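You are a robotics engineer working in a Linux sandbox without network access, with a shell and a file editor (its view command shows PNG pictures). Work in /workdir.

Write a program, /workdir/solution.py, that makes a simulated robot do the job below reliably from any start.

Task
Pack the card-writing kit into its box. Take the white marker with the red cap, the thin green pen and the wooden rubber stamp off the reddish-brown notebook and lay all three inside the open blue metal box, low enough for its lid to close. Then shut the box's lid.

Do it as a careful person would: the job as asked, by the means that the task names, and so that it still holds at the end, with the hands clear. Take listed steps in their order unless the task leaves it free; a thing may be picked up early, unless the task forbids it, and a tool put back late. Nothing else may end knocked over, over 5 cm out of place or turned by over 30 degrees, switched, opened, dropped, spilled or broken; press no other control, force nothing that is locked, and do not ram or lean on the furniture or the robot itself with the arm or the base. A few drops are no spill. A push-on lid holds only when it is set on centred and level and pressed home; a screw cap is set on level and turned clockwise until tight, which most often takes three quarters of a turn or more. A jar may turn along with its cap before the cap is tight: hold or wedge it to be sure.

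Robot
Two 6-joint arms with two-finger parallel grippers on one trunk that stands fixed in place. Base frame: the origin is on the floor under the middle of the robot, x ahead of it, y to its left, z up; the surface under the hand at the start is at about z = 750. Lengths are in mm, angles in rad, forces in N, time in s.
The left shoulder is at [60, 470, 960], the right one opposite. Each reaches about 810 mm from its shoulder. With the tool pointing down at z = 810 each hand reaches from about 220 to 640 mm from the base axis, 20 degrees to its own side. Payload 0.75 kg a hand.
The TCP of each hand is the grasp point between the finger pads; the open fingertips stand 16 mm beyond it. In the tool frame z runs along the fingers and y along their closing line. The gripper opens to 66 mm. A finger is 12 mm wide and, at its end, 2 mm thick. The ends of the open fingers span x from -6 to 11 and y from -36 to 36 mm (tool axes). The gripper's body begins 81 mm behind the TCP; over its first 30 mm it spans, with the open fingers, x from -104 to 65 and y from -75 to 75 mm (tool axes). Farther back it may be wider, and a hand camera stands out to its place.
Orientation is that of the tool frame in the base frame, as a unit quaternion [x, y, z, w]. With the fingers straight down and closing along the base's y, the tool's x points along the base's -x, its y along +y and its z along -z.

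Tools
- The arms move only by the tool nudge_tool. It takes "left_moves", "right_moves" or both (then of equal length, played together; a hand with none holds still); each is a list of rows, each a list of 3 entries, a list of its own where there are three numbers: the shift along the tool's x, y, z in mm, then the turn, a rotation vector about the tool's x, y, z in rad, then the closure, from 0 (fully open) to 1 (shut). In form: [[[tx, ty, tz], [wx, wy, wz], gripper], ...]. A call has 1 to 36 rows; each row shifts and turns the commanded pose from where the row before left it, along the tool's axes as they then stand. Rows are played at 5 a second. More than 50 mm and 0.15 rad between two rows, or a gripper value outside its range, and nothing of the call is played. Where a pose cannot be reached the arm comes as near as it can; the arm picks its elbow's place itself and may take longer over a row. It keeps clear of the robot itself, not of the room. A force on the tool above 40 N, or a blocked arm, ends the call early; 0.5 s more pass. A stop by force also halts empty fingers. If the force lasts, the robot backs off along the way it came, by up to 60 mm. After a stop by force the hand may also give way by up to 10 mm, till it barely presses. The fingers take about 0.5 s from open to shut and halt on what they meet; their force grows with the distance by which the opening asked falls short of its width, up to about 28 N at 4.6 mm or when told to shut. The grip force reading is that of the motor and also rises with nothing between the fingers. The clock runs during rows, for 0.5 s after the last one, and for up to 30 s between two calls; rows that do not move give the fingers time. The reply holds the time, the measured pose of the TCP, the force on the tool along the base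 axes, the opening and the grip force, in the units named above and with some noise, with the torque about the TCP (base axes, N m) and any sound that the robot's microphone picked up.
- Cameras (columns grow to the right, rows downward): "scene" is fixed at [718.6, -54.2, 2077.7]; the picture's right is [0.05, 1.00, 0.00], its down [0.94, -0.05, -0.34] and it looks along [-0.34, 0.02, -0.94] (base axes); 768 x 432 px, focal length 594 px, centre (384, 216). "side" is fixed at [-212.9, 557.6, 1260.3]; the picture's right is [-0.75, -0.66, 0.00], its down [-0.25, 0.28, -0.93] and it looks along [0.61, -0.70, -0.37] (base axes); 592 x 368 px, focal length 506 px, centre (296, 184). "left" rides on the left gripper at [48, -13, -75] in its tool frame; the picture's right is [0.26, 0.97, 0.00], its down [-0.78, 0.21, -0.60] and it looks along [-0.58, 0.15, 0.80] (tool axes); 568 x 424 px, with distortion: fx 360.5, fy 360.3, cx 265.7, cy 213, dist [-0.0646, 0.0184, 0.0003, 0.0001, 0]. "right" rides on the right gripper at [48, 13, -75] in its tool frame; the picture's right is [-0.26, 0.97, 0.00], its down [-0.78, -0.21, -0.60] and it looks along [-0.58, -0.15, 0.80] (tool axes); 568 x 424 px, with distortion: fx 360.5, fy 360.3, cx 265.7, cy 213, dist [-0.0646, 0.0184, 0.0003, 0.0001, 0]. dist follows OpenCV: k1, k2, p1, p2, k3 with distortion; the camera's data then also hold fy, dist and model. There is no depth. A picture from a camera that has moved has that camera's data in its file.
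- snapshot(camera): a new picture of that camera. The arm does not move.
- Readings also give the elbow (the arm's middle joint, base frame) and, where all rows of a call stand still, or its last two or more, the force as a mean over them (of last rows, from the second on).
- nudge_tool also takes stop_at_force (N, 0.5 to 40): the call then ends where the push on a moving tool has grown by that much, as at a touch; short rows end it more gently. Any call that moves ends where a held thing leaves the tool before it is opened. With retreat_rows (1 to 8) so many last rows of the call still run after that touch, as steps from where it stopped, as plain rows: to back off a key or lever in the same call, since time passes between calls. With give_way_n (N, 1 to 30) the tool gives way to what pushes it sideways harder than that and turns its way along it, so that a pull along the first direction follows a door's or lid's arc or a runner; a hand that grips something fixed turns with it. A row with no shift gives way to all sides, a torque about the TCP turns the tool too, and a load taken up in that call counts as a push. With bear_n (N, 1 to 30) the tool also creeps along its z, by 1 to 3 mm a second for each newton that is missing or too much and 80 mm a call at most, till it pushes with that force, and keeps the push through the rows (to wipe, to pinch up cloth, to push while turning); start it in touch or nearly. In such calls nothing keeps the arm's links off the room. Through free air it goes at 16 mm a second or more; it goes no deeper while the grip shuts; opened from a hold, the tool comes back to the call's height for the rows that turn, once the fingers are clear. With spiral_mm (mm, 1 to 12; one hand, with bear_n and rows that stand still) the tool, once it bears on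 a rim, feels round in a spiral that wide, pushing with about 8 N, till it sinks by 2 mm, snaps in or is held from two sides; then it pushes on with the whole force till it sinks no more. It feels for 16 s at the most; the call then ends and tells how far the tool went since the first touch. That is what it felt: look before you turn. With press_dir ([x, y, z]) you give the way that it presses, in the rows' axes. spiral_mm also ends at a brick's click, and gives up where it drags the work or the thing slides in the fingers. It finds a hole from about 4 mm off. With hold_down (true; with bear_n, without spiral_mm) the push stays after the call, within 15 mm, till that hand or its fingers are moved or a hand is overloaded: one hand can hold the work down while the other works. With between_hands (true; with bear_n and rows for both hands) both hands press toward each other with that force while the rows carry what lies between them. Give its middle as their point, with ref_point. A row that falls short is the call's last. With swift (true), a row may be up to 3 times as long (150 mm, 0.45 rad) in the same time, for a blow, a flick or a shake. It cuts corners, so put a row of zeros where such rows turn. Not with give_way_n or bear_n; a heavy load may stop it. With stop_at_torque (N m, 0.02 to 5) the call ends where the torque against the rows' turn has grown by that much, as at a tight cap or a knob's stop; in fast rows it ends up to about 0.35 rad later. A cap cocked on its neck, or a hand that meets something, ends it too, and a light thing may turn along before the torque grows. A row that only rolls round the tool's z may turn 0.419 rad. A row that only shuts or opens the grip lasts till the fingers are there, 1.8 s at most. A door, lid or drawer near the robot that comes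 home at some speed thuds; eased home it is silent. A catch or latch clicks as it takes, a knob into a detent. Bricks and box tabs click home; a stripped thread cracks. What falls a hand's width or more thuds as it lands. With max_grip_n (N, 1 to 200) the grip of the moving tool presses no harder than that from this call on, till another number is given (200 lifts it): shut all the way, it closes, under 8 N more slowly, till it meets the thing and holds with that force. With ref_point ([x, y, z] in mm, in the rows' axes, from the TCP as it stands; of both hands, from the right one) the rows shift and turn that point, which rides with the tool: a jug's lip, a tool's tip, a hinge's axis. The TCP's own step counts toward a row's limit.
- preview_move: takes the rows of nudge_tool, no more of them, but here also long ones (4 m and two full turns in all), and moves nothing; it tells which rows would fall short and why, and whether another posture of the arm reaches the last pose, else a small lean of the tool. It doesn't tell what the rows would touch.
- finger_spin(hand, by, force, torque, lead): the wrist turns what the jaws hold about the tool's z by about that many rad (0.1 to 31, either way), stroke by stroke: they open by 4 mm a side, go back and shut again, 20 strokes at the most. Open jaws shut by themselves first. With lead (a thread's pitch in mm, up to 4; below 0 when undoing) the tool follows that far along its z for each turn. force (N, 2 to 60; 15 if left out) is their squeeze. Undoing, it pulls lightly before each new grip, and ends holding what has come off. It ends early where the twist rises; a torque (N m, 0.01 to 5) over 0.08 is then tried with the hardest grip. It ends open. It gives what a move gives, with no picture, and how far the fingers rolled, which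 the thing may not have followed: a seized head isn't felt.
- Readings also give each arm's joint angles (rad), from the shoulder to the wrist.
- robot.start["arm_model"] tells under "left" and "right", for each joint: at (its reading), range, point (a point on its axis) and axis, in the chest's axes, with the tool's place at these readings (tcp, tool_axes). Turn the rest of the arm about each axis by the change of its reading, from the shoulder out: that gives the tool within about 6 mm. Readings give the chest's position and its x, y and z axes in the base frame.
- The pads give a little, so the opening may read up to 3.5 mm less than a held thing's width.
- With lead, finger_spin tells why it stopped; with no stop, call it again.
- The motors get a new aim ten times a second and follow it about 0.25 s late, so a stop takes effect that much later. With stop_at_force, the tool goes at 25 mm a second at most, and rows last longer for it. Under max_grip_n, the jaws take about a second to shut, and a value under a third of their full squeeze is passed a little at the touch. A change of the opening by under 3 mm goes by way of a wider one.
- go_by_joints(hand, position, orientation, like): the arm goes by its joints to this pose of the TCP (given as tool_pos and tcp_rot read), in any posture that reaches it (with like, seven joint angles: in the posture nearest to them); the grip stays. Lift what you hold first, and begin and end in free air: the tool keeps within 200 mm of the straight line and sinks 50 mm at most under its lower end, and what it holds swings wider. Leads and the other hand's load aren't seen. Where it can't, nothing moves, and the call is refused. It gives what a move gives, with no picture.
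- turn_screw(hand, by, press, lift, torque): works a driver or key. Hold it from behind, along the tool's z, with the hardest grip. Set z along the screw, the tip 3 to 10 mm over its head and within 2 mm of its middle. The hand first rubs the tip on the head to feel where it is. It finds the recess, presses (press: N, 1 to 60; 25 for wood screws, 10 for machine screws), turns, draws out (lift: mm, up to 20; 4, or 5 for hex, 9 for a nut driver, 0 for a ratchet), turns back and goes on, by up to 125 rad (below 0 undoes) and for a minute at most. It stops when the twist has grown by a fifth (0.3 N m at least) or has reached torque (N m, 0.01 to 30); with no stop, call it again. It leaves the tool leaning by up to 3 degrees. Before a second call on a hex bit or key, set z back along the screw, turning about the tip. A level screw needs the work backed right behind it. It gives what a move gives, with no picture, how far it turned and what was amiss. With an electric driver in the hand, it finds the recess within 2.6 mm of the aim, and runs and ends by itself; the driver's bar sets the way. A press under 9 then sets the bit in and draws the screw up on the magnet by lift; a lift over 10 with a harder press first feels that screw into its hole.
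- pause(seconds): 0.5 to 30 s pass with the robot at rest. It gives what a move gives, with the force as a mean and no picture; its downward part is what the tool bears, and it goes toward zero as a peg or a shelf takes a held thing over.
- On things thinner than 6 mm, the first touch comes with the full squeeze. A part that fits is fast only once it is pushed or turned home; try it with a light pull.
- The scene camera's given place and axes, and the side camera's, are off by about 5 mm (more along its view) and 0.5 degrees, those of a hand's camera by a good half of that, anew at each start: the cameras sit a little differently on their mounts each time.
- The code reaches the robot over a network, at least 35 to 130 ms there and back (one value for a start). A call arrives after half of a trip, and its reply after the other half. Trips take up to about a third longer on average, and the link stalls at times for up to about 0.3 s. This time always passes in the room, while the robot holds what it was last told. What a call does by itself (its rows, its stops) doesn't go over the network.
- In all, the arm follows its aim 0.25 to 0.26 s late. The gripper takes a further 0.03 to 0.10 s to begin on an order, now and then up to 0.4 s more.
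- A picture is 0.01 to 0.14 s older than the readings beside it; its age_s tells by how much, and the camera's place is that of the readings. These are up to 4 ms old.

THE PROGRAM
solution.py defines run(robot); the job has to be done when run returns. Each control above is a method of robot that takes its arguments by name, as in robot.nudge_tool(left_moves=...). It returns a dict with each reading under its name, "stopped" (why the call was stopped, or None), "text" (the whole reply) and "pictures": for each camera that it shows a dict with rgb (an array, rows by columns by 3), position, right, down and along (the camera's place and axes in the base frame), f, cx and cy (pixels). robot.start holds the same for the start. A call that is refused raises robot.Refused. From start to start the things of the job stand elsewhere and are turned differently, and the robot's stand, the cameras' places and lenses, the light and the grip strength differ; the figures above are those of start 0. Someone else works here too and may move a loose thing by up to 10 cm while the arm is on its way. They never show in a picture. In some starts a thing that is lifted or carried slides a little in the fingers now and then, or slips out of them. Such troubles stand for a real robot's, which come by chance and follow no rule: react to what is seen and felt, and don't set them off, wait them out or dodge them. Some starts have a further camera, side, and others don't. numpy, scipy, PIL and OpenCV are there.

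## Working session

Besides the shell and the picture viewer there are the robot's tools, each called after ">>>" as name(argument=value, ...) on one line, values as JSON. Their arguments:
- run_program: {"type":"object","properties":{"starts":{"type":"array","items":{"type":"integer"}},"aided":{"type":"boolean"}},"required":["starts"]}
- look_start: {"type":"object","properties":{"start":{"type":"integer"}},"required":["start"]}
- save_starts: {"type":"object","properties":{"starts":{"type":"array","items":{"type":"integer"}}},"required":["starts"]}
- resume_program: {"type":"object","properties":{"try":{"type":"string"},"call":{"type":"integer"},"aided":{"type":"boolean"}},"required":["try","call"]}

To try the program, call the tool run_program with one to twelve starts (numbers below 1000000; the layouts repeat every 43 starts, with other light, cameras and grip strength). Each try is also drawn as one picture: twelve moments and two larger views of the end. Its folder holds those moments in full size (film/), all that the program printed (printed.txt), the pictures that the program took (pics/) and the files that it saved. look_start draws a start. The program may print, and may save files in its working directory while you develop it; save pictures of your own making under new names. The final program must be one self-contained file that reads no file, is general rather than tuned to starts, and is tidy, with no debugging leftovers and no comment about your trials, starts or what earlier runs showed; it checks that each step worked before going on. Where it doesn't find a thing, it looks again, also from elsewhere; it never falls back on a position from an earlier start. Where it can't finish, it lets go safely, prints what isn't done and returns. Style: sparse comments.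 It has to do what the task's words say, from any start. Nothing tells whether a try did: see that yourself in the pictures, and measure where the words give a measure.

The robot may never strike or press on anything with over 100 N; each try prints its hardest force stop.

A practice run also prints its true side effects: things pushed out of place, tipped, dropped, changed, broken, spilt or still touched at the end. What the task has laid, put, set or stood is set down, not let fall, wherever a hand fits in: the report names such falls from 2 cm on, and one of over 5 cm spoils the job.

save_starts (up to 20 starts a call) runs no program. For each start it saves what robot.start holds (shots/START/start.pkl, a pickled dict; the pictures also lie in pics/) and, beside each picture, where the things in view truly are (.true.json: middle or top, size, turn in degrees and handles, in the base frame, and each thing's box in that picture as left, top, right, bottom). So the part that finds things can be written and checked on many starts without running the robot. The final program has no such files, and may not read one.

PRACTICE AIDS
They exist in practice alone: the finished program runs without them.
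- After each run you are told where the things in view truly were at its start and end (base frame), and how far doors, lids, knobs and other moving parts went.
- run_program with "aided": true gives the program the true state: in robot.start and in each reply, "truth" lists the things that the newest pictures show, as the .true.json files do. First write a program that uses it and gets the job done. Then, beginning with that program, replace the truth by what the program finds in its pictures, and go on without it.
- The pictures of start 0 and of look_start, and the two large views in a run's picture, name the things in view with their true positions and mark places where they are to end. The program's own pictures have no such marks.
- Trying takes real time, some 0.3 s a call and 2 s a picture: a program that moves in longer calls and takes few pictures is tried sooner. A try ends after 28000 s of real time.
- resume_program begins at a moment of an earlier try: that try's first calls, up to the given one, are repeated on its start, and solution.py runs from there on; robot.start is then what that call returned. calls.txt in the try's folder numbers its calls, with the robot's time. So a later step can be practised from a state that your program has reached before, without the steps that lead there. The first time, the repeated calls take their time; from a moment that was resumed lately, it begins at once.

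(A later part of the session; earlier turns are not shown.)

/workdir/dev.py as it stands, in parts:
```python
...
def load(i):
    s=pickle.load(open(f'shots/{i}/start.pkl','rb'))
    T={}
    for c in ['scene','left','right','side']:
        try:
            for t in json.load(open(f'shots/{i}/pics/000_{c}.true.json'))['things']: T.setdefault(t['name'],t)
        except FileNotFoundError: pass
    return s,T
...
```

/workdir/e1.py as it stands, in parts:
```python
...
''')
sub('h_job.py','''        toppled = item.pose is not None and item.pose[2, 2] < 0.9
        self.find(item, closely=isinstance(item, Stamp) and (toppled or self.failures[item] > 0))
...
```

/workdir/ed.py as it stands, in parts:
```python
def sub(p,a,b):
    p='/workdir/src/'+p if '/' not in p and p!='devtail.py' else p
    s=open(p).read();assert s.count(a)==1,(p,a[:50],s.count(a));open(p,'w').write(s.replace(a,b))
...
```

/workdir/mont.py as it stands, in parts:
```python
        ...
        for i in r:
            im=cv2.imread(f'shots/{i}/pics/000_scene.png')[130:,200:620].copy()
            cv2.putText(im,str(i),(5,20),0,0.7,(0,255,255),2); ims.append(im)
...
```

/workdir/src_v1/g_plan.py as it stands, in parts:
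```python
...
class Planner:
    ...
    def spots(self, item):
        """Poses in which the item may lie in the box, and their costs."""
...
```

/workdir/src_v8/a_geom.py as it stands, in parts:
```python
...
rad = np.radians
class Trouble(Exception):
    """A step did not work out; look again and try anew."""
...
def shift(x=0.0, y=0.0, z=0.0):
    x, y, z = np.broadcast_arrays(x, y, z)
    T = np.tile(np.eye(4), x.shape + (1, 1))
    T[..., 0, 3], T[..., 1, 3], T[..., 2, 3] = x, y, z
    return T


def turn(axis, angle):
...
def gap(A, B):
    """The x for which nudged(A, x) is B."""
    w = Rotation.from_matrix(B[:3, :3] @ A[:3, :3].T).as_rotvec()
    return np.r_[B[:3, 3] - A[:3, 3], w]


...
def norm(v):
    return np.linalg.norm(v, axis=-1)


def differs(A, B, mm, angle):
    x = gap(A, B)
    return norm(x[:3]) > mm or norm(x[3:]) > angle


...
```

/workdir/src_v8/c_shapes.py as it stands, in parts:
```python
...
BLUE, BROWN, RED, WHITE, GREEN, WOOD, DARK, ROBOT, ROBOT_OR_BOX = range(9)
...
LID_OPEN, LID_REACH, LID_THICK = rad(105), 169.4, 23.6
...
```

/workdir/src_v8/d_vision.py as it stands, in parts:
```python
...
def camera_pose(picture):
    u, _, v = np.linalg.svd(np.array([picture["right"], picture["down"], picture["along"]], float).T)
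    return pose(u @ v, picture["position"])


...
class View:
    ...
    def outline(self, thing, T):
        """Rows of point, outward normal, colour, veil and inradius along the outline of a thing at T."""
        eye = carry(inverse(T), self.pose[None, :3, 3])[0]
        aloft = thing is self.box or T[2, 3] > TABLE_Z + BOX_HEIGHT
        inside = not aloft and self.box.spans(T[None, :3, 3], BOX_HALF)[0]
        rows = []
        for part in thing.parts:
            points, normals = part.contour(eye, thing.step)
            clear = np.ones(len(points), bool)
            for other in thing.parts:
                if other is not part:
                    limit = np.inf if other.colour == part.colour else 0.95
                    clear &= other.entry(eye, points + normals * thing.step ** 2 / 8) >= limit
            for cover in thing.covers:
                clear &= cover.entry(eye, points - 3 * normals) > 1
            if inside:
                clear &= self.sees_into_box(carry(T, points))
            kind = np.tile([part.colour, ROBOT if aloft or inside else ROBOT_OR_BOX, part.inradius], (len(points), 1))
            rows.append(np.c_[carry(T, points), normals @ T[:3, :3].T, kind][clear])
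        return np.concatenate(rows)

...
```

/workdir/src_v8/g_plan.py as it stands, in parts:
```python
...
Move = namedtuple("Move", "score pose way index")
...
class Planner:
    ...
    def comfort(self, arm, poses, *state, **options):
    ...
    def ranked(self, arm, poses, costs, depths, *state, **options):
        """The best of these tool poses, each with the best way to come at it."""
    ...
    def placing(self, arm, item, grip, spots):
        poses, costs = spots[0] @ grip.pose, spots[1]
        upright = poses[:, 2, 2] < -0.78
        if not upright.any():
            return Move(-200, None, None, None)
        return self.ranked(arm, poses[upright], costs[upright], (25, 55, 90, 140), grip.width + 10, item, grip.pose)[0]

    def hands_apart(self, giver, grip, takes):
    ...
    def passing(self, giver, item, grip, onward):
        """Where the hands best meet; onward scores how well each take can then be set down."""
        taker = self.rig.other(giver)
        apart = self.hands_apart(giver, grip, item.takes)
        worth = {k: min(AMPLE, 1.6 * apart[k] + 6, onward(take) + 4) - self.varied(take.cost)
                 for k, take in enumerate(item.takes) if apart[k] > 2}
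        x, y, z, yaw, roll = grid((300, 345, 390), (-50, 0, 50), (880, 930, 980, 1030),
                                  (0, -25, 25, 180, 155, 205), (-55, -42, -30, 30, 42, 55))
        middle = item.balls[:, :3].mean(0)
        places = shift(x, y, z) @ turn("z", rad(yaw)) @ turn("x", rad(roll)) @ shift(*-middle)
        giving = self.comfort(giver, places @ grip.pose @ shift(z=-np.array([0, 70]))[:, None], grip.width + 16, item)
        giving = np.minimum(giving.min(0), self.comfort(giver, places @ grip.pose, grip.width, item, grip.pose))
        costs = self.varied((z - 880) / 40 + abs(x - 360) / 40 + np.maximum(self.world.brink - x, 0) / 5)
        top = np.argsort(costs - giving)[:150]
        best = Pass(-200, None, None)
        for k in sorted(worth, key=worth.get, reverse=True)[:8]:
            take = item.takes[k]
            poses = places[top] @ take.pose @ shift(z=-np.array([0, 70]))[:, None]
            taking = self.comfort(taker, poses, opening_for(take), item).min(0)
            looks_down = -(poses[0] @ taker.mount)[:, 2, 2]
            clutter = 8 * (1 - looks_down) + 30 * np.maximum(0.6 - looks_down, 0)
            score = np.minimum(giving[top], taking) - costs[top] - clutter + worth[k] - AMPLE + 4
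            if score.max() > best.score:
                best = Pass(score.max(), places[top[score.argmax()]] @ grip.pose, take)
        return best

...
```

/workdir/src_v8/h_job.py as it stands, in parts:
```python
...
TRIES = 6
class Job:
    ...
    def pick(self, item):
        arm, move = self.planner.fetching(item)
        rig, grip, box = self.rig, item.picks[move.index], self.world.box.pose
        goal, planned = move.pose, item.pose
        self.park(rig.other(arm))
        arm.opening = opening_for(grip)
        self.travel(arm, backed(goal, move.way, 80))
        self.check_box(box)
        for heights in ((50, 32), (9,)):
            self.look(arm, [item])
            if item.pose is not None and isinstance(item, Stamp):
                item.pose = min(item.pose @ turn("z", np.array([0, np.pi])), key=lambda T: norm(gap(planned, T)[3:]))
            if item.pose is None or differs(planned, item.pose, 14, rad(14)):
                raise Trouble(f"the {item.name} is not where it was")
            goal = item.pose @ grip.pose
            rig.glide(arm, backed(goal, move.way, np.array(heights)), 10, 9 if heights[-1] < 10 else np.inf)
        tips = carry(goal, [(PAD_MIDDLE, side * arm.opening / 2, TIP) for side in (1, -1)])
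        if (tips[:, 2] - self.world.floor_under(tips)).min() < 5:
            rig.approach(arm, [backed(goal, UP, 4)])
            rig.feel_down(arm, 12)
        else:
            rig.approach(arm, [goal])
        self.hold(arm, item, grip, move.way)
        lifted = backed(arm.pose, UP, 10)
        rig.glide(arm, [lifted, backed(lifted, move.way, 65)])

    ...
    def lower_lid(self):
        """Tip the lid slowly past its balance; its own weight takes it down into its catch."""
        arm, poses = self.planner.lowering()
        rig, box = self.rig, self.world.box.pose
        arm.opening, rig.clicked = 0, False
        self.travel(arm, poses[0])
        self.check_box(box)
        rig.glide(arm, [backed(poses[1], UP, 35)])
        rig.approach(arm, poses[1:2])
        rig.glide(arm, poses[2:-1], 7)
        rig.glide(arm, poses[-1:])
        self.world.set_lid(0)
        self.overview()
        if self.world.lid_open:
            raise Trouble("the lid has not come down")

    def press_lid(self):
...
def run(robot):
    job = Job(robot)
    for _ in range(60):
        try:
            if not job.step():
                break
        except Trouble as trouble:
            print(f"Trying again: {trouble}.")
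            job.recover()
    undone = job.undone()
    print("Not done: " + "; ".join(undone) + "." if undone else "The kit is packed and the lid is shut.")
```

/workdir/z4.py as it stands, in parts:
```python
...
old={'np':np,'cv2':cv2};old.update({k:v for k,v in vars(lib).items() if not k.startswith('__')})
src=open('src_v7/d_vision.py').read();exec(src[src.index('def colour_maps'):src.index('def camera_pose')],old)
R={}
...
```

```bash
cd /workdir; python3 - <<'EOF'
from ed import *
sub('h_job.py','''        if self.world.lid_open:
            raise Trouble("the lid has not come down")
''','''        if not self.world.lid_open:
            return
        if self.world.lid_angle < LID_OPEN and differs(box, self.world.box.pose, 25, rad(15)):
            self.failures[self.world.box] = TRIES
            raise Trouble("the lid is caught on something and drags the box along, so it is left alone")
        raise Trouble("the lid has not come down")
''')
sub('h_job.py','print(f"Trying again: {trouble}.")','print(f"Setback: {trouble}.")')
sub('d_vision.py','''        rows = []
        for part in thing.parts:''','''        rows, veil = [], ROBOT if aloft or inside else ROBOT_OR_BOX
        for part in thing.parts:''')
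sub('d_vision.py','[part.colour, ROBOT if aloft or inside else ROBOT_OR_BOX, part.inradius]','[part.colour, veil, part.inradius]')
sub('g_plan.py','''        poses, costs = spots[0] @ grip.pose, spots[1]
        upright = poses[:, 2, 2] < -0.78
        if not upright.any():
            return Move(-200, None, None, None)
        return self.ranked(arm, poses[upright], costs[upright], (25, 55, 90, 140), grip.width + 10, item, grip.pose)[0]
''','''        poses, costs = spots[0] @ grip.pose, spots[1]
        steep = poses[:, 2, 2] < -0.78
        if not steep.any():
            return Move(-200, None, None, None)
        return self.ranked(arm, poses[steep], costs[steep], (25, 55, 90, 140), grip.width + 10, item, grip.pose)[0]
''')
sub('g_plan.py','''        giving = self.comfort(giver, places @ grip.pose @ shift(z=-np.array([0, 70]))[:, None], grip.width + 16, item)
''','''        and_back = shift(z=np.array([0, -70]))[:, None]
        giving = self.comfort(giver, places @ grip.pose @ and_back, grip.width + 16, item)
''')
sub('g_plan.py','poses = places[top] @ take.pose @ shift(z=-np.array([0, 70]))[:, None]','poses = places[top] @ take.pose @ and_back')
sub('h_job.py','''                item.pose = min(item.pose @ turn("z", np.array([0, np.pi])), key=lambda T: norm(gap(planned, T)[3:]))
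''','''                alike = item.pose @ turn("z", np.array([0, np.pi]))
                item.pose = min(alike, key=lambda T: norm(gap(planned, T)[3:]))
''')
EOF
python3 build.py devtail.py
```

```text
1680 lines
```

>>> run_program(starts=[1307,1308,1309,1310,1311,1312,1313,1314,1316,1317,1318,1339])

```text
start 1307: the program ran to its end; ended at 314 s after 175 calls; force stops 0; side effects: none; picture: runs/029_start1307/film.png
truly, at the start (base frame, mm): marker pen middle [420.0, 140.0, 773.0], turned -90.0 degrees; cash box middle [368.0, -78.0, 776.0], turned -15.0 degrees; rubber stamp middle [290.0, 140.0, 803.0], turned -90.0 degrees; pen middle [360.0, 140.0, 769.0], turned -90.0 degrees; cash box lid middle [402.0, 47.0, 884.0], turned to 105.0 degrees (shut 0.0, open 105.0); notebook middle [350.0, 140.0, 757.0], turned -90.0 degrees; prayer mat case middle [605.0, 289.0, 954.0], turned 21.0 degrees; lemon tart box middle [603.0, 196.0, 887.0], turned 5.0 degrees; white flower sprig middle [663.0, 183.0, 899.0], turned -82.0 degrees; white flower sprig middle [650.0, 238.0, 892.0], turned -81.0 degrees; leaf sprig middle [661.0, 234.0, 918.0], turned -81.0 degrees; leaf sprig middle [682.0, 174.0, 894.0], turned -81.0 degrees; white flower sprig middle [697.0, 179.0, 901.0], turned -81.0 degrees; shrink film middle [676.0, 238.0, 903.0]; packed hamper lid middle [668.0, 340.0, 976.0], turned to 109.5 degrees (shut 0.0, open 110.0); large brocade gift tub middle [280.0, -320.0, 767.0], turned -90.0 degrees
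truly, at the end (base frame, mm): marker pen middle [388.0, -124.0, 764.0], turned 164.0 degrees; cash box middle [368.0, -78.0, 776.0], turned -15.0 degrees; rubber stamp middle [436.0, -67.0, 770.0], turned -106.0 degrees; pen middle [327.0, -81.0, 758.0], turned 161.0 degrees; cash box lid middle [367.0, -80.0, 826.0], turned to -0.0 degrees (shut 0.0, open 105.0); large brocade gift tub middle [280.0, -320.0, 767.0], turned -90.0 degrees; small brocade gift tub middle [400.0, -320.0, 768.0], turned -90.0 degrees; notebook middle [350.0, 140.0, 757.0], turned -90.0 degrees; brown hamper middle [350.0, 520.0, 812.0], turned -90.0 degrees; lining cloth middle [340.0, -520.0, 756.0]; brown hamper lid middle [350.0, 654.0, 971.0], turned to 110.0 degrees (shut 0.0, open 110.0); prayer mat case middle [605.0, 289.0, 954.0], turned 21.0 degrees; lemon tart box middle [603.0, 196.0, 887.0], turned 5.0 degrees
truly, parts that move: cash box lid turns from 0 (shut) to 105 (open) degrees: 105 at the start, -0 to 105 on the way, -0 at the end; packed hamper lid turns from 0 (shut) to 110 (open) degrees: 109.5 at the start, 109.5 to 109.5 on the way, 109.5 at the end; brown hamper lid turns from 0 (shut) to 110 (open) degrees: 110 at the start, 110 to 110 on the way, 110 at the end; heat gun switch slides from 0 (shut) to 21 (open) mm: 0 at the start, 0 to 0 on the way, 0 at the end
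The kit is packed and the lid is shut.
sim 313 s, real 528 s, cpu 24 s, 175 calls

start 1308: the program ran to its end; ended at 273 s after 168 calls; force stops 0; side effects: none; picture: runs/029_start1308/film.png
truly, at the start (base frame, mm): marker pen middle [470.0, 90.0, 773.0], turned -90.0 degrees; cash box middle [360.0, -154.0, 776.0], turned 131.0 degrees; rubber stamp middle [340.0, 90.0, 803.0], turned -90.0 degrees; pen middle [410.0, 90.0, 769.0], turned -90.0 degrees; cash box lid middle [262.0, -239.0, 884.0], turned to 105.0 degrees (shut 0.0, open 105.0); notebook middle [400.0, 90.0, 757.0], turned -90.0 degrees; large brocade gift tub middle [330.0, -370.0, 767.0], turned -90.0 degrees; lemon tart box middle [653.0, 146.0, 887.0], turned 5.0 degrees; prayer mat case middle [655.0, 239.0, 954.0], turned 21.0 degrees; small brocade gift tub middle [450.0, -370.0, 768.0], turned -90.0 degrees; white flower sprig middle [713.0, 133.0, 899.0], turned -82.0 degrees
truly, at the end (base frame, mm): marker pen middle [388.0, -133.0, 764.0], turned 131.0 degrees; cash box middle [360.0, -154.0, 776.0], turned 131.0 degrees; rubber stamp middle [356.0, -212.0, 770.0], turned -108.0 degrees; pen middle [318.0, -130.0, 760.0], turned -49.0 degrees; cash box lid middle [362.0, -152.0, 826.0], turned to -0.0 degrees (shut 0.0, open 105.0); large brocade gift tub middle [330.0, -370.0, 767.0], turned -90.0 degrees; brown hamper lid middle [400.0, 604.0, 971.0], turned to 110.0 degrees (shut 0.0, open 110.0); brown hamper middle [400.0, 470.0, 812.0], turned -90.0 degrees; small brocade gift tub middle [450.0, -370.0, 768.0], turned -90.0 degrees; notebook middle [400.0, 90.0, 757.0], turned -90.0 degrees; lining cloth middle [390.0, -570.0, 756.0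]
truly, parts that move: cash box lid turns from 0 (shut) to 105 (open) degrees: 105 at the start, -0 to 105 on the way, -0 at the end; brown hamper lid turns from 0 (shut) to 110 (open) degrees: 110 at the start, 110 to 110 on the way, 110 at the end; heat gun switch slides from 0 (shut) to 21 (open) mm: 0 at the start, 0 to 0 on the way, 0 at the end
The kit is packed and the lid is shut.
sim 272 s, real 475 s, cpu 23 s, 168 calls

start 1309: the program ran to its end; ended at 290 s after 174 calls; force stops 0; side effects: none; picture: runs/029_start1309/film.png
truly, at the start (base frame, mm): marker pen middle [420.0, 140.0, 773.0], turned -90.0 degrees; cash box middle [354.0, -111.0, 776.0], turned 74.0 degrees; rubber stamp middle [290.0, 140.0, 803.0], turned -90.0 degrees; pen middle [360.0, 140.0, 769.0], turned -90.0 degrees; cash box lid middle [229.0, -76.0, 884.0], turned to 105.0 degrees (shut 0.0, open 105.0); notebook middle [350.0, 140.0, 757.0], turned -90.0 degrees; large brocade gift tub middle [280.0, -320.0, 767.0], turned -90.0 degrees; prayer mat case middle [605.0, 289.0, 954.0], turned 21.0 degrees; lemon tart box middle [603.0, 196.0, 887.0], turned 5.0 degrees; small brocade gift tub middle [400.0, -320.0, 768.0], turned -90.0 degrees; white flower sprig middle [663.0, 183.0, 899.0], turned -82.0 degrees; white flower sprig middle [650.0, 238.0, 892.0], turned -81.0 degrees; leaf sprig middle [661.0, 234.0, 918.0], turned -81.0 degrees; leaf sprig middle [682.0, 174.0, 894.0], turned -81.0 degrees; white flower sprig middle [697.0, 179.0, 901.0], turned -81.0 degrees
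truly, at the end (base frame, mm): marker pen middle [372.0, -156.0, 764.0], turned 74.0 degrees; cash box middle [354.0, -111.0, 776.0], turned 74.0 degrees; rubber stamp middle [336.0, -67.0, 770.0], turned -47.0 degrees; pen middle [411.0, -91.0, 760.0], turned -105.0 degrees; cash box lid middle [356.0, -112.0, 826.0], turned to -0.0 degrees (shut 0.0, open 105.0); large brocade gift tub middle [280.0, -320.0, 767.0], turned -90.0 degrees; small brocade gift tub middle [400.0, -320.0, 768.0], turned -90.0 degrees; brown hamper middle [350.0, 520.0, 812.0], turned -90.0 degrees; notebook middle [350.0, 140.0, 757.0], turned -90.0 degrees; brown hamper lid middle [350.0, 654.0, 971.0], turned to 110.0 degrees (shut 0.0, open 110.0); lining cloth middle [340.0, -520.0, 756.0]; prayer mat case middle [605.0, 289.0, 954.0], turned 21.0 degrees; lemon tart box middle [603.0, 196.0, 887.0], turned 5.0 degrees; heat gun switch middle [572.0, -367.0, 804.0], slid to 0.0 (shut 0.0, open 21.0)
truly, parts that move: cash box lid turns from 0 (shut) to 105 (open) degrees: 105 at the start, -0 to 105 on the way, -0 at the end; brown hamper lid turns from 0 (shut) to 110 (open) degrees: 110 at the start, 110 to 110 on the way, 110 at the end; heat gun switch slides from 0 (shut) to 21 (open) mm: 0 at the start, 0 to 0 on the way, 0 at the end; packed hamper lid turns from 0 (shut) to 110 (open) degrees: 109.5 at the start, 109.5 to 109.5 on the way, 109.5 at the end
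The kit is packed and the lid is shut.
sim 289 s, real 458 s, cpu 22 s, 174 calls

start 1310: the program ran to its end; ended at 288 s after 159 calls; force stops 0; side effects: none; picture: runs/029_start1310/film.png
truly, at the start (base frame, mm): marker pen middle [420.0, 140.0, 773.0], turned -90.0 degrees; cash box middle [356.0, -70.0, 776.0], turned -178.0 degrees; rubber stamp middle [290.0, 140.0, 803.0], turned -90.0 degrees; pen middle [360.0, 140.0, 769.0], turned -90.0 degrees; cash box lid middle [362.0, -200.0, 884.0], turned to 105.0 degrees (shut 0.0, open 105.0); notebook middle [350.0, 140.0, 757.0], turned -90.0 degrees; prayer mat case middle [605.0, 289.0, 954.0], turned 21.0 degrees; large brocade gift tub middle [280.0, -320.0, 767.0], turned -90.0 degrees; lemon tart box middle [603.0, 196.0, 887.0], turned 5.0 degrees; white flower sprig middle [663.0, 183.0, 899.0], turned -82.0 degrees; small brocade gift tub middle [400.0, -320.0, 768.0], turned -90.0 degrees; white flower sprig middle [650.0, 239.0, 892.0], turned -81.0 degrees; leaf sprig middle [661.0, 234.0, 918.0], turned -81.0 degrees
truly, at the end (base frame, mm): marker pen middle [324.0, -48.0, 763.0], turned 2.0 degrees; cash box middle [356.0, -70.0, 776.0], turned -178.0 degrees; rubber stamp middle [401.0, -108.0, 770.0], turned -58.0 degrees; pen middle [393.0, -16.0, 759.0], turned -4.0 degrees; cash box lid middle [356.0, -68.0, 826.0], turned to -0.0 degrees (shut 0.0, open 105.0); large brocade gift tub middle [280.0, -320.0, 767.0], turned -90.0 degrees; small brocade gift tub middle [400.0, -320.0, 768.0], turned -90.0 degrees; brown hamper middle [350.0, 520.0, 812.0], turned -90.0 degrees; notebook middle [350.0, 140.0, 757.0], turned -90.0 degrees; lining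 cloth middle [340.0, -520.0, 756.0]; prayer mat case middle [605.0, 289.0, 954.0], turned 21.0 degrees; heat gun switch middle [572.0, -367.0, 804.0], slid to 0.0 (shut 0.0, open 21.0); lemon tart box middle [603.0, 196.0, 887.0], turned 5.0 degrees
truly, parts that move: cash box lid turns from 0 (shut) to 105 (open) degrees: 105 at the start, -0 to 105 on the way, -0 at the end; heat gun switch slides from 0 (shut) to 21 (open) mm: 0 at the start, 0 to 0 on the way, 0 at the end; packed hamper lid turns from 0 (shut) to 110 (open) degrees: 109.5 at the start, 109.5 to 109.5 on the way, 109.5 at the end
The kit is packed and the lid is shut.
sim 288 s, real 465 s, cpu 22 s, 159 calls

start 1311: the program ran to its end; ended at 256 s after 161 calls; force stops 0; side effects: none; picture: runs/029_start1311/film.png
truly, at the start (base frame, mm): marker pen middle [470.0, 190.0, 773.0], turned -90.0 degrees; cash box middle [493.0, -44.0, 776.0], turned 165.0 degrees; rubber stamp middle [340.0, 190.0, 803.0], turned -90.0 degrees; pen middle [410.0, 190.0, 769.0], turned -90.0 degrees; cash box lid middle [459.0, -169.0, 884.0], turned to 105.0 degrees (shut 0.0, open 105.0); notebook middle [400.0, 190.0, 757.0], turned -90.0 degrees; large brocade gift tub middle [330.0, -270.0, 767.0], turned -90.0 degrees; prayer mat case middle [655.0, 339.0, 954.0], turned 21.0 degrees; lemon tart box middle [653.0, 246.0, 887.0], turned 5.0 degrees; small brocade gift tub middle [450.0, -270.0, 768.0], turned -90.0 degrees; white flower sprig middle [713.0, 233.0, 899.0], turned -82.0 degrees; white flower sprig middle [700.0, 289.0, 892.0], turned -81.0 degrees; leaf sprig middle [711.0, 284.0, 918.0], turned -81.0 degrees
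truly, at the end (base frame, mm): marker pen middle [469.0, -18.0, 763.0], turned 165.0 degrees; cash box middle [493.0, -44.0, 776.0], turned 165.0 degrees; rubber stamp middle [434.0, -70.0, 770.0], turned 74.0 degrees; pen middle [475.0, 20.0, 759.0], turned -13.0 degrees; cash box lid middle [494.0, -42.0, 826.0], turned to -0.0 degrees (shut 0.0, open 105.0); large brocade gift tub middle [330.0, -270.0, 767.0], turned -90.0 degrees; small brocade gift tub middle [450.0, -270.0, 768.0], turned -90.0 degrees; notebook middle [400.0, 190.0, 757.0], turned -90.0 degrees; lining cloth middle [390.0, -470.0, 756.0]; brown hamper middle [400.0, 570.0, 812.0], turned -90.0 degrees
truly, parts that move: cash box lid turns from 0 (shut) to 105 (open) degrees: 105 at the start, -0 to 105 on the way, -0 at the end; brown hamper lid turns from 0 (shut) to 110 (open) degrees: 110 at the start, 110 to 110 on the way, 110 at the end; packed hamper lid turns from 0 (shut) to 110 (open) degrees: 109.5 at the start, 109.5 to 109.5 on the way, 109.5 at the end; heat gun switch slides from 0 (shut) to 21 (open) mm: 0 at the start, 0 to 0 on the way, 0 at the end
The kit is packed and the lid is shut.
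sim 255 s, real 395 s, cpu 22 s, 161 calls

start 1312: the program ran to its end; ended at 319 s after 182 calls; force stops 0; side effects: none; picture: runs/029_start1312/film.png
truly, at the start (base frame, mm): marker pen middle [470.0, 90.0, 773.0], turned -90.0 degrees; cash box middle [392.0, -147.0, 776.0], turned 108.0 degrees; rubber stamp middle [340.0, 90.0, 803.0], turned -90.0 degrees; pen middle [410.0, 90.0, 769.0], turned -90.0 degrees; cash box lid middle [268.0, -187.0, 884.0], turned to 105.0 degrees (shut 0.0, open 105.0); notebook middle [400.0, 90.0, 757.0], turned -90.0 degrees; large brocade gift tub middle [330.0, -370.0, 767.0], turned -90.0 degrees; lemon tart box middle [653.0, 146.0, 887.0], turned 5.0 degrees; prayer mat case middle [655.0, 239.0, 954.0], turned 21.0 degrees; white flower sprig middle [713.0, 133.0, 899.0], turned -82.0 degrees
truly, at the end (base frame, mm): marker pen middle [419.0, -138.0, 762.0], turned -52.0 degrees; cash box middle [392.0, -147.0, 776.0], turned 108.0 degrees; rubber stamp middle [403.0, -168.0, 770.0], turned -164.0 degrees; pen middle [362.0, -158.0, 759.0], turned 104.0 degrees; cash box lid middle [394.0, -146.0, 826.0], turned to -0.0 degrees (shut 0.0, open 105.0); large brocade gift tub middle [330.0, -370.0, 767.0], turned -90.0 degrees; brown hamper lid middle [400.0, 604.0, 971.0], turned to 110.0 degrees (shut 0.0, open 110.0); brown hamper middle [400.0, 470.0, 812.0], turned -90.0 degrees; small brocade gift tub middle [450.0, -370.0, 768.0], turned -90.0 degrees; notebook middle [400.0, 90.0, 757.0], turned -90.0 degrees; lining cloth middle [390.0, -570.0, 756.0]
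truly, parts that move: cash box lid turns from 0 (shut) to 105 (open) degrees: 105 at the start, -0 to 105 on the way, -0 at the end; brown hamper lid turns from 0 (shut) to 110 (open) degrees: 110 at the start, 110 to 110 on the way, 110 at the end; heat gun switch slides from 0 (shut) to 21 (open) mm: 0 at the start, 0 to 0 on the way, 0 at the end; packed hamper lid turns from 0 (shut) to 110 (open) degrees: 109.5 at the start, 109.5 to 109.5 on the way, 109.5 at the end
Setback: the marker is not where it was.
The kit is packed and the lid is shut.
sim 318 s, real 496 s, cpu 30 s, 182 calls

start 1313: the program ran to its end; ended at 312 s after 175 calls; force stops 0; side effects: none; picture: runs/029_start1313/film.png
truly, at the start (base frame, mm): marker pen middle [420.0, 140.0, 773.0], turned -90.0 degrees; cash box middle [400.0, -95.0, 776.0], turned -3.0 degrees; rubber stamp middle [290.0, 140.0, 803.0], turned -90.0 degrees; pen middle [360.0, 140.0, 769.0], turned -90.0 degrees; cash box lid middle [407.0, 35.0, 884.0], turned to 105.0 degrees (shut 0.0, open 105.0); notebook middle [350.0, 140.0, 757.0], turned -90.0 degrees; large brocade gift tub middle [280.0, -320.0, 767.0], turned -90.0 degrees; small brocade gift tub middle [400.0, -320.0, 768.0], turned -90.0 degrees; prayer mat case middle [605.0, 289.0, 954.0], turned 21.0 degrees; lemon tart box middle [603.0, 196.0, 887.0], turned 5.0 degrees; white flower sprig middle [663.0, 183.0, 899.0], turned -82.0 degrees; white flower sprig middle [650.0, 238.0, 892.0], turned -81.0 degrees; leaf sprig middle [661.0, 234.0, 918.0], turned -81.0 degrees
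truly, at the end (base frame, mm): marker pen middle [363.0, -139.0, 762.0], turned 0.0 degrees; cash box middle [400.0, -95.0, 776.0], turned -3.0 degrees; rubber stamp middle [355.0, -62.0, 770.0], turned -63.0 degrees; pen middle [426.0, -116.0, 759.0], turned -3.0 degrees; cash box lid middle [400.0, -97.0, 826.0], turned to -0.0 degrees (shut 0.0, open 105.0); large brocade gift tub middle [280.0, -320.0, 767.0], turned -90.0 degrees; small brocade gift tub middle [400.0, -320.0, 768.0], turned -90.0 degrees; brown hamper middle [350.0, 520.0, 812.0], turned -90.0 degrees; notebook middle [350.0, 140.0, 757.0], turned -90.0 degrees; brown hamper lid middle [350.0, 654.0, 971.0], turned to 110.0 degrees (shut 0.0, open 110.0); prayer mat case middle [605.0, 289.0, 954.0], turned 21.0 degrees; lining cloth middle [340.0, -520.0, 756.0]; lemon tart box middle [603.0, 196.0, 887.0], turned 5.0 degrees; heat gun switch middle [572.0, -367.0, 804.0], slid to 0.0 (shut 0.0, open 21.0)
truly, parts that move: cash box lid turns from 0 (shut) to 105 (open) degrees: 105 at the start, -0 to 105 on the way, -0 at the end; brown hamper lid turns from 0 (shut) to 110 (open) degrees: 110 at the start, 110 to 110 on the way, 110 at the end; heat gun switch slides from 0 (shut) to 21 (open) mm: 0 at the start, 0 to 0 on the way, 0 at the end
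The kit is packed and the lid is shut.
sim 311 s, real 488 s, cpu 22 s, 175 calls

start 1314: the program ran to its end; ended at 307 s after 167 calls; force stops 0; side effects: none; picture: runs/029_start1314/film.png
truly, at the start (base frame, mm): marker pen middle [420.0, 140.0, 773.0], turned -90.0 degrees; cash box middle [384.0, -123.0, 776.0], turned -177.0 degrees; rubber stamp middle [290.0, 140.0, 803.0], turned -90.0 degrees; pen middle [360.0, 140.0, 769.0], turned -90.0 degrees; cash box lid middle [390.0, -253.0, 884.0], turned to 105.0 degrees (shut 0.0, open 105.0); notebook middle [350.0, 140.0, 757.0], turned -90.0 degrees; large brocade gift tub middle [280.0, -320.0, 767.0], turned -90.0 degrees; small brocade gift tub middle [400.0, -320.0, 768.0], turned -90.0 degrees; lemon tart box middle [603.0, 196.0, 887.0], turned 5.0 degrees; prayer mat case middle [605.0, 289.0, 954.0], turned 21.0 degrees; white flower sprig middle [663.0, 183.0, 899.0], turned -82.0 degrees; white flower sprig middle [650.0, 239.0, 892.0], turned -81.0 degrees; leaf sprig middle [661.0, 234.0, 918.0], turned -81.0 degrees; leaf sprig middle [682.0, 174.0, 894.0], turned -81.0 degrees; heat gun middle [643.0, -342.0, 782.0], turned 10.0 degrees; white flower sprig middle [697.0, 180.0, 901.0], turned -81.0 degrees
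truly, at the end (base frame, mm): marker pen middle [382.0, -94.0, 764.0], turned -178.0 degrees; cash box middle [384.0, -123.0, 776.0], turned -177.0 degrees; rubber stamp middle [320.0, -150.0, 770.0], turned -178.0 degrees; pen middle [394.0, -135.0, 758.0], turned 2.0 degrees; cash box lid middle [384.0, -120.0, 826.0], turned to -0.0 degrees (shut 0.0, open 105.0); large brocade gift tub middle [280.0, -320.0, 767.0], turned -90.0 degrees; small brocade gift tub middle [400.0, -320.0, 768.0], turned -90.0 degrees; brown hamper middle [350.0, 520.0, 812.0], turned -90.0 degrees; brown hamper lid middle [350.0, 654.0, 971.0], turned to 110.0 degrees (shut 0.0, open 110.0); notebook middle [350.0, 140.0, 757.0], turned -90.0 degrees; lining cloth middle [340.0, -520.0, 756.0]; prayer mat case middle [605.0, 289.0, 954.0], turned 21.0 degrees
truly, parts that move: cash box lid turns from 0 (shut) to 105 (open) degrees: 105 at the start, -0 to 105 on the way, -0 at the end; brown hamper lid turns from 0 (shut) to 110 (open) degrees: 110 at the start, 110 to 110 on the way, 110 at the end
The kit is packed and the lid is shut.
sim 306 s, real 510 s, cpu 25 s, 167 calls

start 1316: the program ran to its end; ended at 300 s after 181 calls; force stops 0; side effects: none; picture: runs/029_start1316/film.png
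truly, at the start (base frame, mm): marker pen middle [470.0, 140.0, 773.0], turned -90.0 degrees; cash box middle [377.0, -92.0, 776.0], turned -160.0 degrees; rubber stamp middle [340.0, 140.0, 803.0], turned -90.0 degrees; pen middle [410.0, 140.0, 769.0], turned -90.0 degrees; cash box lid middle [421.0, -215.0, 884.0], turned to 105.0 degrees (shut 0.0, open 105.0); notebook middle [400.0, 140.0, 757.0], turned -90.0 degrees; large brocade gift tub middle [330.0, -320.0, 767.0], turned -90.0 degrees; small brocade gift tub middle [450.0, -320.0, 768.0], turned -90.0 degrees; lemon tart box middle [653.0, 196.0, 887.0], turned 5.0 degrees; prayer mat case middle [655.0, 289.0, 954.0], turned 21.0 degrees
truly, at the end (base frame, mm): marker pen middle [362.0, -59.0, 762.0], turned -168.0 degrees; cash box middle [377.0, -92.0, 776.0], turned -160.0 degrees; rubber stamp middle [329.0, -97.0, 774.0], turned -66.0 degrees; pen middle [383.0, -115.0, 758.0], turned -161.0 degrees; cash box lid middle [376.0, -90.0, 826.0], turned to -0.0 degrees (shut 0.0, open 105.0); large brocade gift tub middle [330.0, -320.0, 767.0], turned -90.0 degrees; small brocade gift tub middle [450.0, -320.0, 768.0], turned -90.0 degrees; brown hamper middle [400.0, 520.0, 812.0], turned -90.0 degrees; notebook middle [400.0, 140.0, 757.0], turned -90.0 degrees; brown hamper lid middle [400.0, 654.0, 971.0], turned to 110.0 degrees (shut 0.0, open 110.0); lining cloth middle [390.0, -520.0, 756.0]
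truly, parts that move: cash box lid turns from 0 (shut) to 105 (open) degrees: 105 at the start, -0 to 105 on the way, -0 at the end; brown hamper lid turns from 0 (shut) to 110 (open) degrees: 110 at the start, 110 to 110 on the way, 110 at the end; heat gun switch slides from 0 (shut) to 21 (open) mm: 0 at the start, 0 to 0 on the way, 0 at the end
The kit is packed and the lid is shut.
sim 299 s, real 469 s, cpu 24 s, 181 calls

start 1317: the program ran to its end; ended at 306 s after 175 calls; force stops 0; side effects: none; picture: runs/029_start1317/film.png
truly, at the start (base frame, mm): marker pen middle [420.0, 190.0, 773.0], turned -90.0 degrees; cash box middle [374.0, -35.0, 776.0], turned 18.0 degrees; rubber stamp middle [290.0, 190.0, 803.0], turned -90.0 degrees; pen middle [360.0, 190.0, 769.0], turned -90.0 degrees; cash box lid middle [334.0, 89.0, 884.0], turned to 105.0 degrees (shut 0.0, open 105.0); notebook middle [350.0, 190.0, 757.0], turned -90.0 degrees; prayer mat case middle [605.0, 339.0, 954.0], turned 21.0 degrees; large brocade gift tub middle [280.0, -270.0, 767.0], turned -90.0 degrees; lemon tart box middle [603.0, 246.0, 887.0], turned 5.0 degrees; white flower sprig middle [663.0, 233.0, 899.0], turned -82.0 degrees; small brocade gift tub middle [400.0, -270.0, 768.0], turned -90.0 degrees; white flower sprig middle [650.0, 288.0, 892.0], turned -81.0 degrees; leaf sprig middle [661.0, 284.0, 918.0], turned -81.0 degrees; leaf sprig middle [682.0, 224.0, 894.0], turned -81.0 degrees; white flower sprig middle [697.0, 229.0, 901.0], turned -81.0 degrees; shrink film middle [676.0, 288.0, 903.0]
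truly, at the end (base frame, mm): marker pen middle [417.0, -66.0, 763.0], turned -162.0 degrees; cash box middle [374.0, -35.0, 776.0], turned 18.0 degrees; rubber stamp middle [411.0, -18.0, 770.0], turned 78.0 degrees; pen middle [352.0, -63.0, 758.0], turned -162.0 degrees; cash box lid middle [375.0, -37.0, 826.0], turned to -0.0 degrees (shut 0.0, open 105.0); large brocade gift tub middle [280.0, -270.0, 767.0], turned -90.0 degrees; notebook middle [350.0, 190.0, 757.0], turned -90.0 degrees; small brocade gift tub middle [400.0, -270.0, 768.0], turned -90.0 degrees; lining cloth middle [340.0, -470.0, 756.0]; brown hamper middle [350.0, 570.0, 812.0], turned -90.0 degrees; prayer mat case middle [605.0, 339.0, 954.0], turned 21.0 degrees; lemon tart box middle [603.0, 246.0, 887.0], turned 5.0 degrees; heat gun switch middle [572.0, -317.0, 804.0], slid to 0.0 (shut 0.0, open 21.0)
truly, parts that move: cash box lid turns from 0 (shut) to 105 (open) degrees: 105 at the start, -0 to 105 on the way, -0 at the end; heat gun switch slides from 0 (shut) to 21 (open) mm: 0 at the start, 0 to 0 on the way, 0 at the end; packed hamper lid turns from 0 (shut) to 110 (open) degrees: 109.5 at the start, 109.5 to 109.5 on the way, 109.5 at the end; brown hamper lid turns from 0 (shut) to 110 (open) degrees: 110 at the start, 110 to 110 on the way, 110 at the end
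Setback: the pen is not where it was.
The kit is packed and the lid is shut.
sim 306 s, real 504 s, cpu 24 s, 175 calls

start 1318: the program ran to its end; ended at 298 s after 172 calls; force stops 0; side effects: none; picture: runs/029_start1318/film.png
truly, at the start (base frame, mm): marker pen middle [420.0, 90.0, 773.0], turned -90.0 degrees; cash box middle [322.0, -163.0, 776.0], turned -12.0 degrees; rubber stamp middle [290.0, 90.0, 803.0], turned -90.0 degrees; pen middle [360.0, 90.0, 769.0], turned -90.0 degrees; cash box lid middle [348.0, -36.0, 884.0], turned to 105.0 degrees (shut 0.0, open 105.0); notebook middle [350.0, 90.0, 757.0], turned -90.0 degrees; prayer mat case middle [605.0, 239.0, 954.0], turned 21.0 degrees; large brocade gift tub middle [280.0, -370.0, 767.0], turned -90.0 degrees; lemon tart box middle [603.0, 146.0, 887.0], turned 5.0 degrees; small brocade gift tub middle [400.0, -370.0, 768.0], turned -90.0 degrees; white flower sprig middle [663.0, 133.0, 899.0], turned -82.0 degrees; white flower sprig middle [650.0, 189.0, 892.0], turned -81.0 degrees; leaf sprig middle [661.0, 184.0, 918.0], turned -81.0 degrees; leaf sprig middle [682.0, 124.0, 894.0], turned -81.0 degrees; white flower sprig middle [697.0, 130.0, 901.0], turned -81.0 degrees; shrink film middle [676.0, 189.0, 903.0]
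truly, at the end (base frame, mm): marker pen middle [316.0, -200.0, 762.0], turned -13.0 degrees; cash box middle [322.0, -163.0, 776.0], turned -11.0 degrees; rubber stamp middle [388.0, -160.0, 770.0], turned 169.0 degrees; pen middle [320.0, -151.0, 758.0], turned -13.0 degrees; cash box lid middle [322.0, -165.0, 826.0], turned to -0.0 degrees (shut 0.0, open 105.0); large brocade gift tub middle [280.0, -370.0, 767.0], turned -90.0 degrees; brown hamper lid middle [350.0, 604.0, 971.0], turned to 110.0 degrees (shut 0.0, open 110.0); brown hamper middle [350.0, 470.0, 812.0], turned -90.0 degrees; small brocade gift tub middle [400.0, -370.0, 768.0], turned -90.0 degrees; prayer mat case middle [605.0, 239.0, 954.0], turned 21.0 degrees; notebook middle [351.0, 89.0, 757.0], turned -90.0 degrees; lining cloth middle [340.0, -570.0, 756.0]
truly, parts that move: cash box lid turns from 0 (shut) to 105 (open) degrees: 105 at the start, -0 to 105 on the way, -0 at the end; brown hamper lid turns from 0 (shut) to 110 (open) degrees: 110 at the start, 110 to 110 on the way, 110 at the end; packed hamper lid turns from 0 (shut) to 110 (open) degrees: 109.5 at the start, 109.5 to 109.5 on the way, 109.5 at the end
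The kit is packed and the lid is shut.
sim 297 s, real 498 s, cpu 25 s, 172 calls

start 1339: the program ran to its end; ended at 311 s after 179 calls; force stops 0; side effects: none; picture: runs/029_start1339/film.png
truly, at the start (base frame, mm): marker pen middle [420.0, 140.0, 773.0], turned -90.0 degrees; cash box middle [439.0, -54.0, 776.0], turned 4.0 degrees; rubber stamp middle [290.0, 140.0, 803.0], turned -90.0 degrees; pen middle [360.0, 140.0, 769.0], turned -90.0 degrees; cash box lid middle [430.0, 76.0, 884.0], turned to 105.0 degrees (shut 0.0, open 105.0); notebook middle [350.0, 140.0, 757.0], turned -90.0 degrees; large brocade gift tub middle [280.0, -320.0, 767.0], turned -90.0 degrees; prayer mat case middle [605.0, 289.0, 954.0], turned 21.0 degrees; small brocade gift tub middle [400.0, -320.0, 768.0], turned -90.0 degrees; lemon tart box middle [603.0, 196.0, 887.0], turned 5.0 degrees; white flower sprig middle [663.0, 183.0, 899.0], turned -82.0 degrees; white flower sprig middle [650.0, 238.0, 892.0], turned -81.0 degrees; leaf sprig middle [661.0, 234.0, 918.0], turned -81.0 degrees; leaf sprig middle [682.0, 174.0, 894.0], turned -81.0 degrees
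truly, at the end (base frame, mm): marker pen middle [494.0, -52.0, 764.0], turned -162.0 degrees; cash box middle [452.0, -23.0, 776.0], turned 19.0 degrees; rubber stamp middle [465.0, 0.0, 770.0], turned -72.0 degrees; pen middle [419.0, -55.0, 758.0], turned -162.0 degrees; cash box lid middle [439.0, 15.0, 883.0], turned to 45.9 degrees (shut 0.0, open 105.0); large brocade gift tub middle [280.0, -320.0, 767.0], turned -90.0 degrees; small brocade gift tub middle [400.0, -320.0, 768.0], turned -90.0 degrees; brown hamper middle [350.0, 520.0, 812.0], turned -90.0 degrees; notebook middle [350.0, 140.0, 757.0], turned -90.0 degrees; brown hamper lid middle [350.0, 654.0, 971.0], turned to 110.0 degrees (shut 0.0, open 110.0); prayer mat case middle [605.0, 283.0, 955.0], turned 22.0 degrees; lining cloth middle [340.0, -520.0, 756.0]; lemon tart box middle [603.0, 192.0, 888.0], turned 6.0 degrees; heat gun switch middle [572.0, -367.0, 804.0], slid to 0.0 (shut 0.0, open 21.0)
truly, parts that move: cash box lid turns from 0 (shut) to 105 (open) degrees: 105 at the start, 45.6 to 105 on the way, 45.9 at the end; brown hamper lid turns from 0 (shut) to 110 (open) degrees: 110 at the start, 110 to 110 on the way, 110 at the end; heat gun switch slides from 0 (shut) to 21 (open) mm: 0 at the start, 0 to 0 on the way, 0 at the end
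Setback: the lid is caught on something and drags the box along, so it is left alone.
Not done: the lid is not shut.
sim 311 s, real 599 s, cpu 23 s, 179 calls
```

```bash
cd /workdir; cat runs/022_start221/printed.txt | cut -c1-200; grep -E "survey|TROUBLE|PLAN lid|draw" runs/022_start221/log.txt | tail -14 | cut -c1-110; ls runs/029_start1339/pics | tail -12 | tr '\n' ' '; python3 - <<'EOF'
import cv2,numpy as np,glob
ims=[]
for r in ('028_start1296','029_start1339'):
    fs=sorted(glob.glob(f'runs/{r}/pics/*_left.png'))
    row=[cv2.resize(cv2.imread(f),(500,373)) for f in [fs[1],fs[2]]]+[cv2.resize(cv2.imread(f),(600,373)) for f in [sorted(glob.glob(f'runs/{r}/pics/*_scene.png'))[-1]]]
    ims.append(np.hstack(row))
cv2.imwrite('v/a.png',np.vstack(ims))
EOF
```

```text
Trying again: the lid has not come down.
Trying again: the lid has not come down.
The kit is packed and the lid is shut.
sim 478 s, real 1026 s, cpu 129 s, 204 calls
372.0 c177 PLAN lid left 8 (329 112 921) tilt20 yaw94 (341 -52 939) tilt20 yaw94
381.3 c179 survey lid 105 b (413 -71 750) tilt0 yaw-176 0.93/1.00 | n (343 144 750) tilt0 yaw-1 0.97/0.49 | m 
401.2 c185 survey lid 45 b (425 -51 750) tilt0 yaw-166 0.95/1.00 | n (342 144 750) tilt0 yaw-1 0.99/1.00 | m (
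401.2 c185 TROUBLE the lid has not come down
401.2 c186 survey lid 45 b (425 -51 750) tilt0 yaw-166 0.95/1.00 | n (342 144 750) tilt0 yaw-1 0.99/1.00 | m (
401.2 c186 PLAN lid right 8 (340 -20 952) tilt20 yaw-179 (363 -113 842) tilt20 yaw-179
418.9 c188 survey lid 45 b (424 -51 750) tilt0 yaw-166 0.96/0.55 | n (342 144 750) tilt0 yaw-1 0.99/0.88 | m (
440.5 c194 survey lid 45 b (434 -28 750) tilt0 yaw-150 0.69/0.99 | n (340 148 750) tilt0 yaw1 0.97/0.98 | m (4
440.5 c194 TROUBLE the lid has not come down
440.5 c195 survey lid 45 b (434 -28 750) tilt0 yaw-150 0.70/0.99 | n (340 148 750) tilt0 yaw1 0.97/0.98 | m (4
440.5 c195 PLAN lid right 8 (358 -28 951) tilt20 yaw-30 (406 -111 842) tilt20 yaw-30
457.6 c197 survey lid 45 b (434 -28 750) tilt0 yaw-150 0.69/0.86 | n (340 148 750) tilt0 yaw1 0.97/0.98 | m (4
477.8 c203 survey lid 25 b (428 -21 750) tilt0 yaw-149 0.75/1.00 | n (340 148 750) tilt0 yaw1 0.98/0.97 | m (4
477.8 c204 survey lid 25 b (428 -21 750) tilt0 yaw-149 0.75/1.00 | n (340 148 750) tilt0 yaw1 0.98/0.97 | m (4
176_scene.json 176_scene.png 198_right.json 198_right.png 201_scene.json 201_scene.png 203_scene.json 203_scene.png 210_scene.json 210_scene.png 211_scene.json 211_scene.png 
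```

View /workdir/v/a.png

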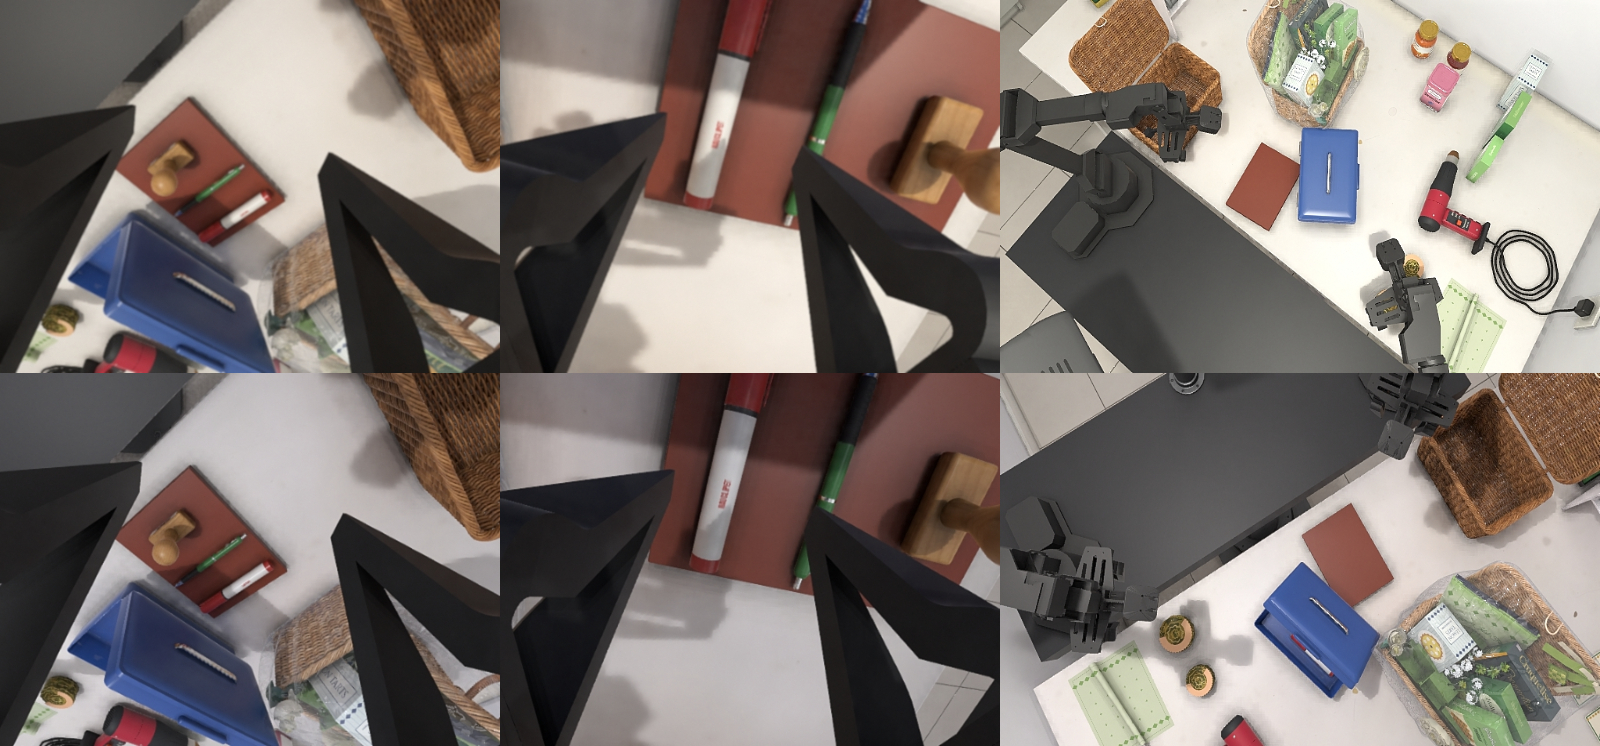

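```bash
cd /workdir; python3 - <<'EOF'
import cv2,numpy as np,glob,json
def crop(f,P,half,out=520):
    j=json.load(open(f[:-4]+'.json'));d=np.array(P)-j['position'];z=d@j['along'];u=j['cx']+j['f']*(d@j['right'])/z;v=j['cy']+j['f']*(d@j['down'])/z
    im=cv2.imread(f);h=half*j['f']/z
    if not(0<u<im.shape[1] and 0<v<im.shape[0]): return None
    M=np.array([[out/2/h,0,out/2-u*out/2/h],[0,out/2/h,out/2-v*out/2/h]]);return cv2.putText(cv2.warpAffine(im,M,(out,out),flags=cv2.INTER_CUBIC),f[9:18]+f[-14:-4],(5,18),0,.6,(255,0,255),2)
ims=[]
r='runs/029_start1339/pics/'
for f in [r+'000_scene.png',r+'211_scene.png',sorted(glob.glob('runs/028_start1296/pics/*scene.png'))[-1]]+sorted(glob.glob(r+'*right.png'))+sorted(glob.glob(r+'*left.png')):
    c=crop(f,(555,70,880),70)
    if c is not None: ims.append(c)
ims=ims[:6];cv2.imwrite('v/a.png',np.vstack([np.hstack(ims[:3]),np.hstack(ims[3:])]))
EOF
```

```text
(no output)
```

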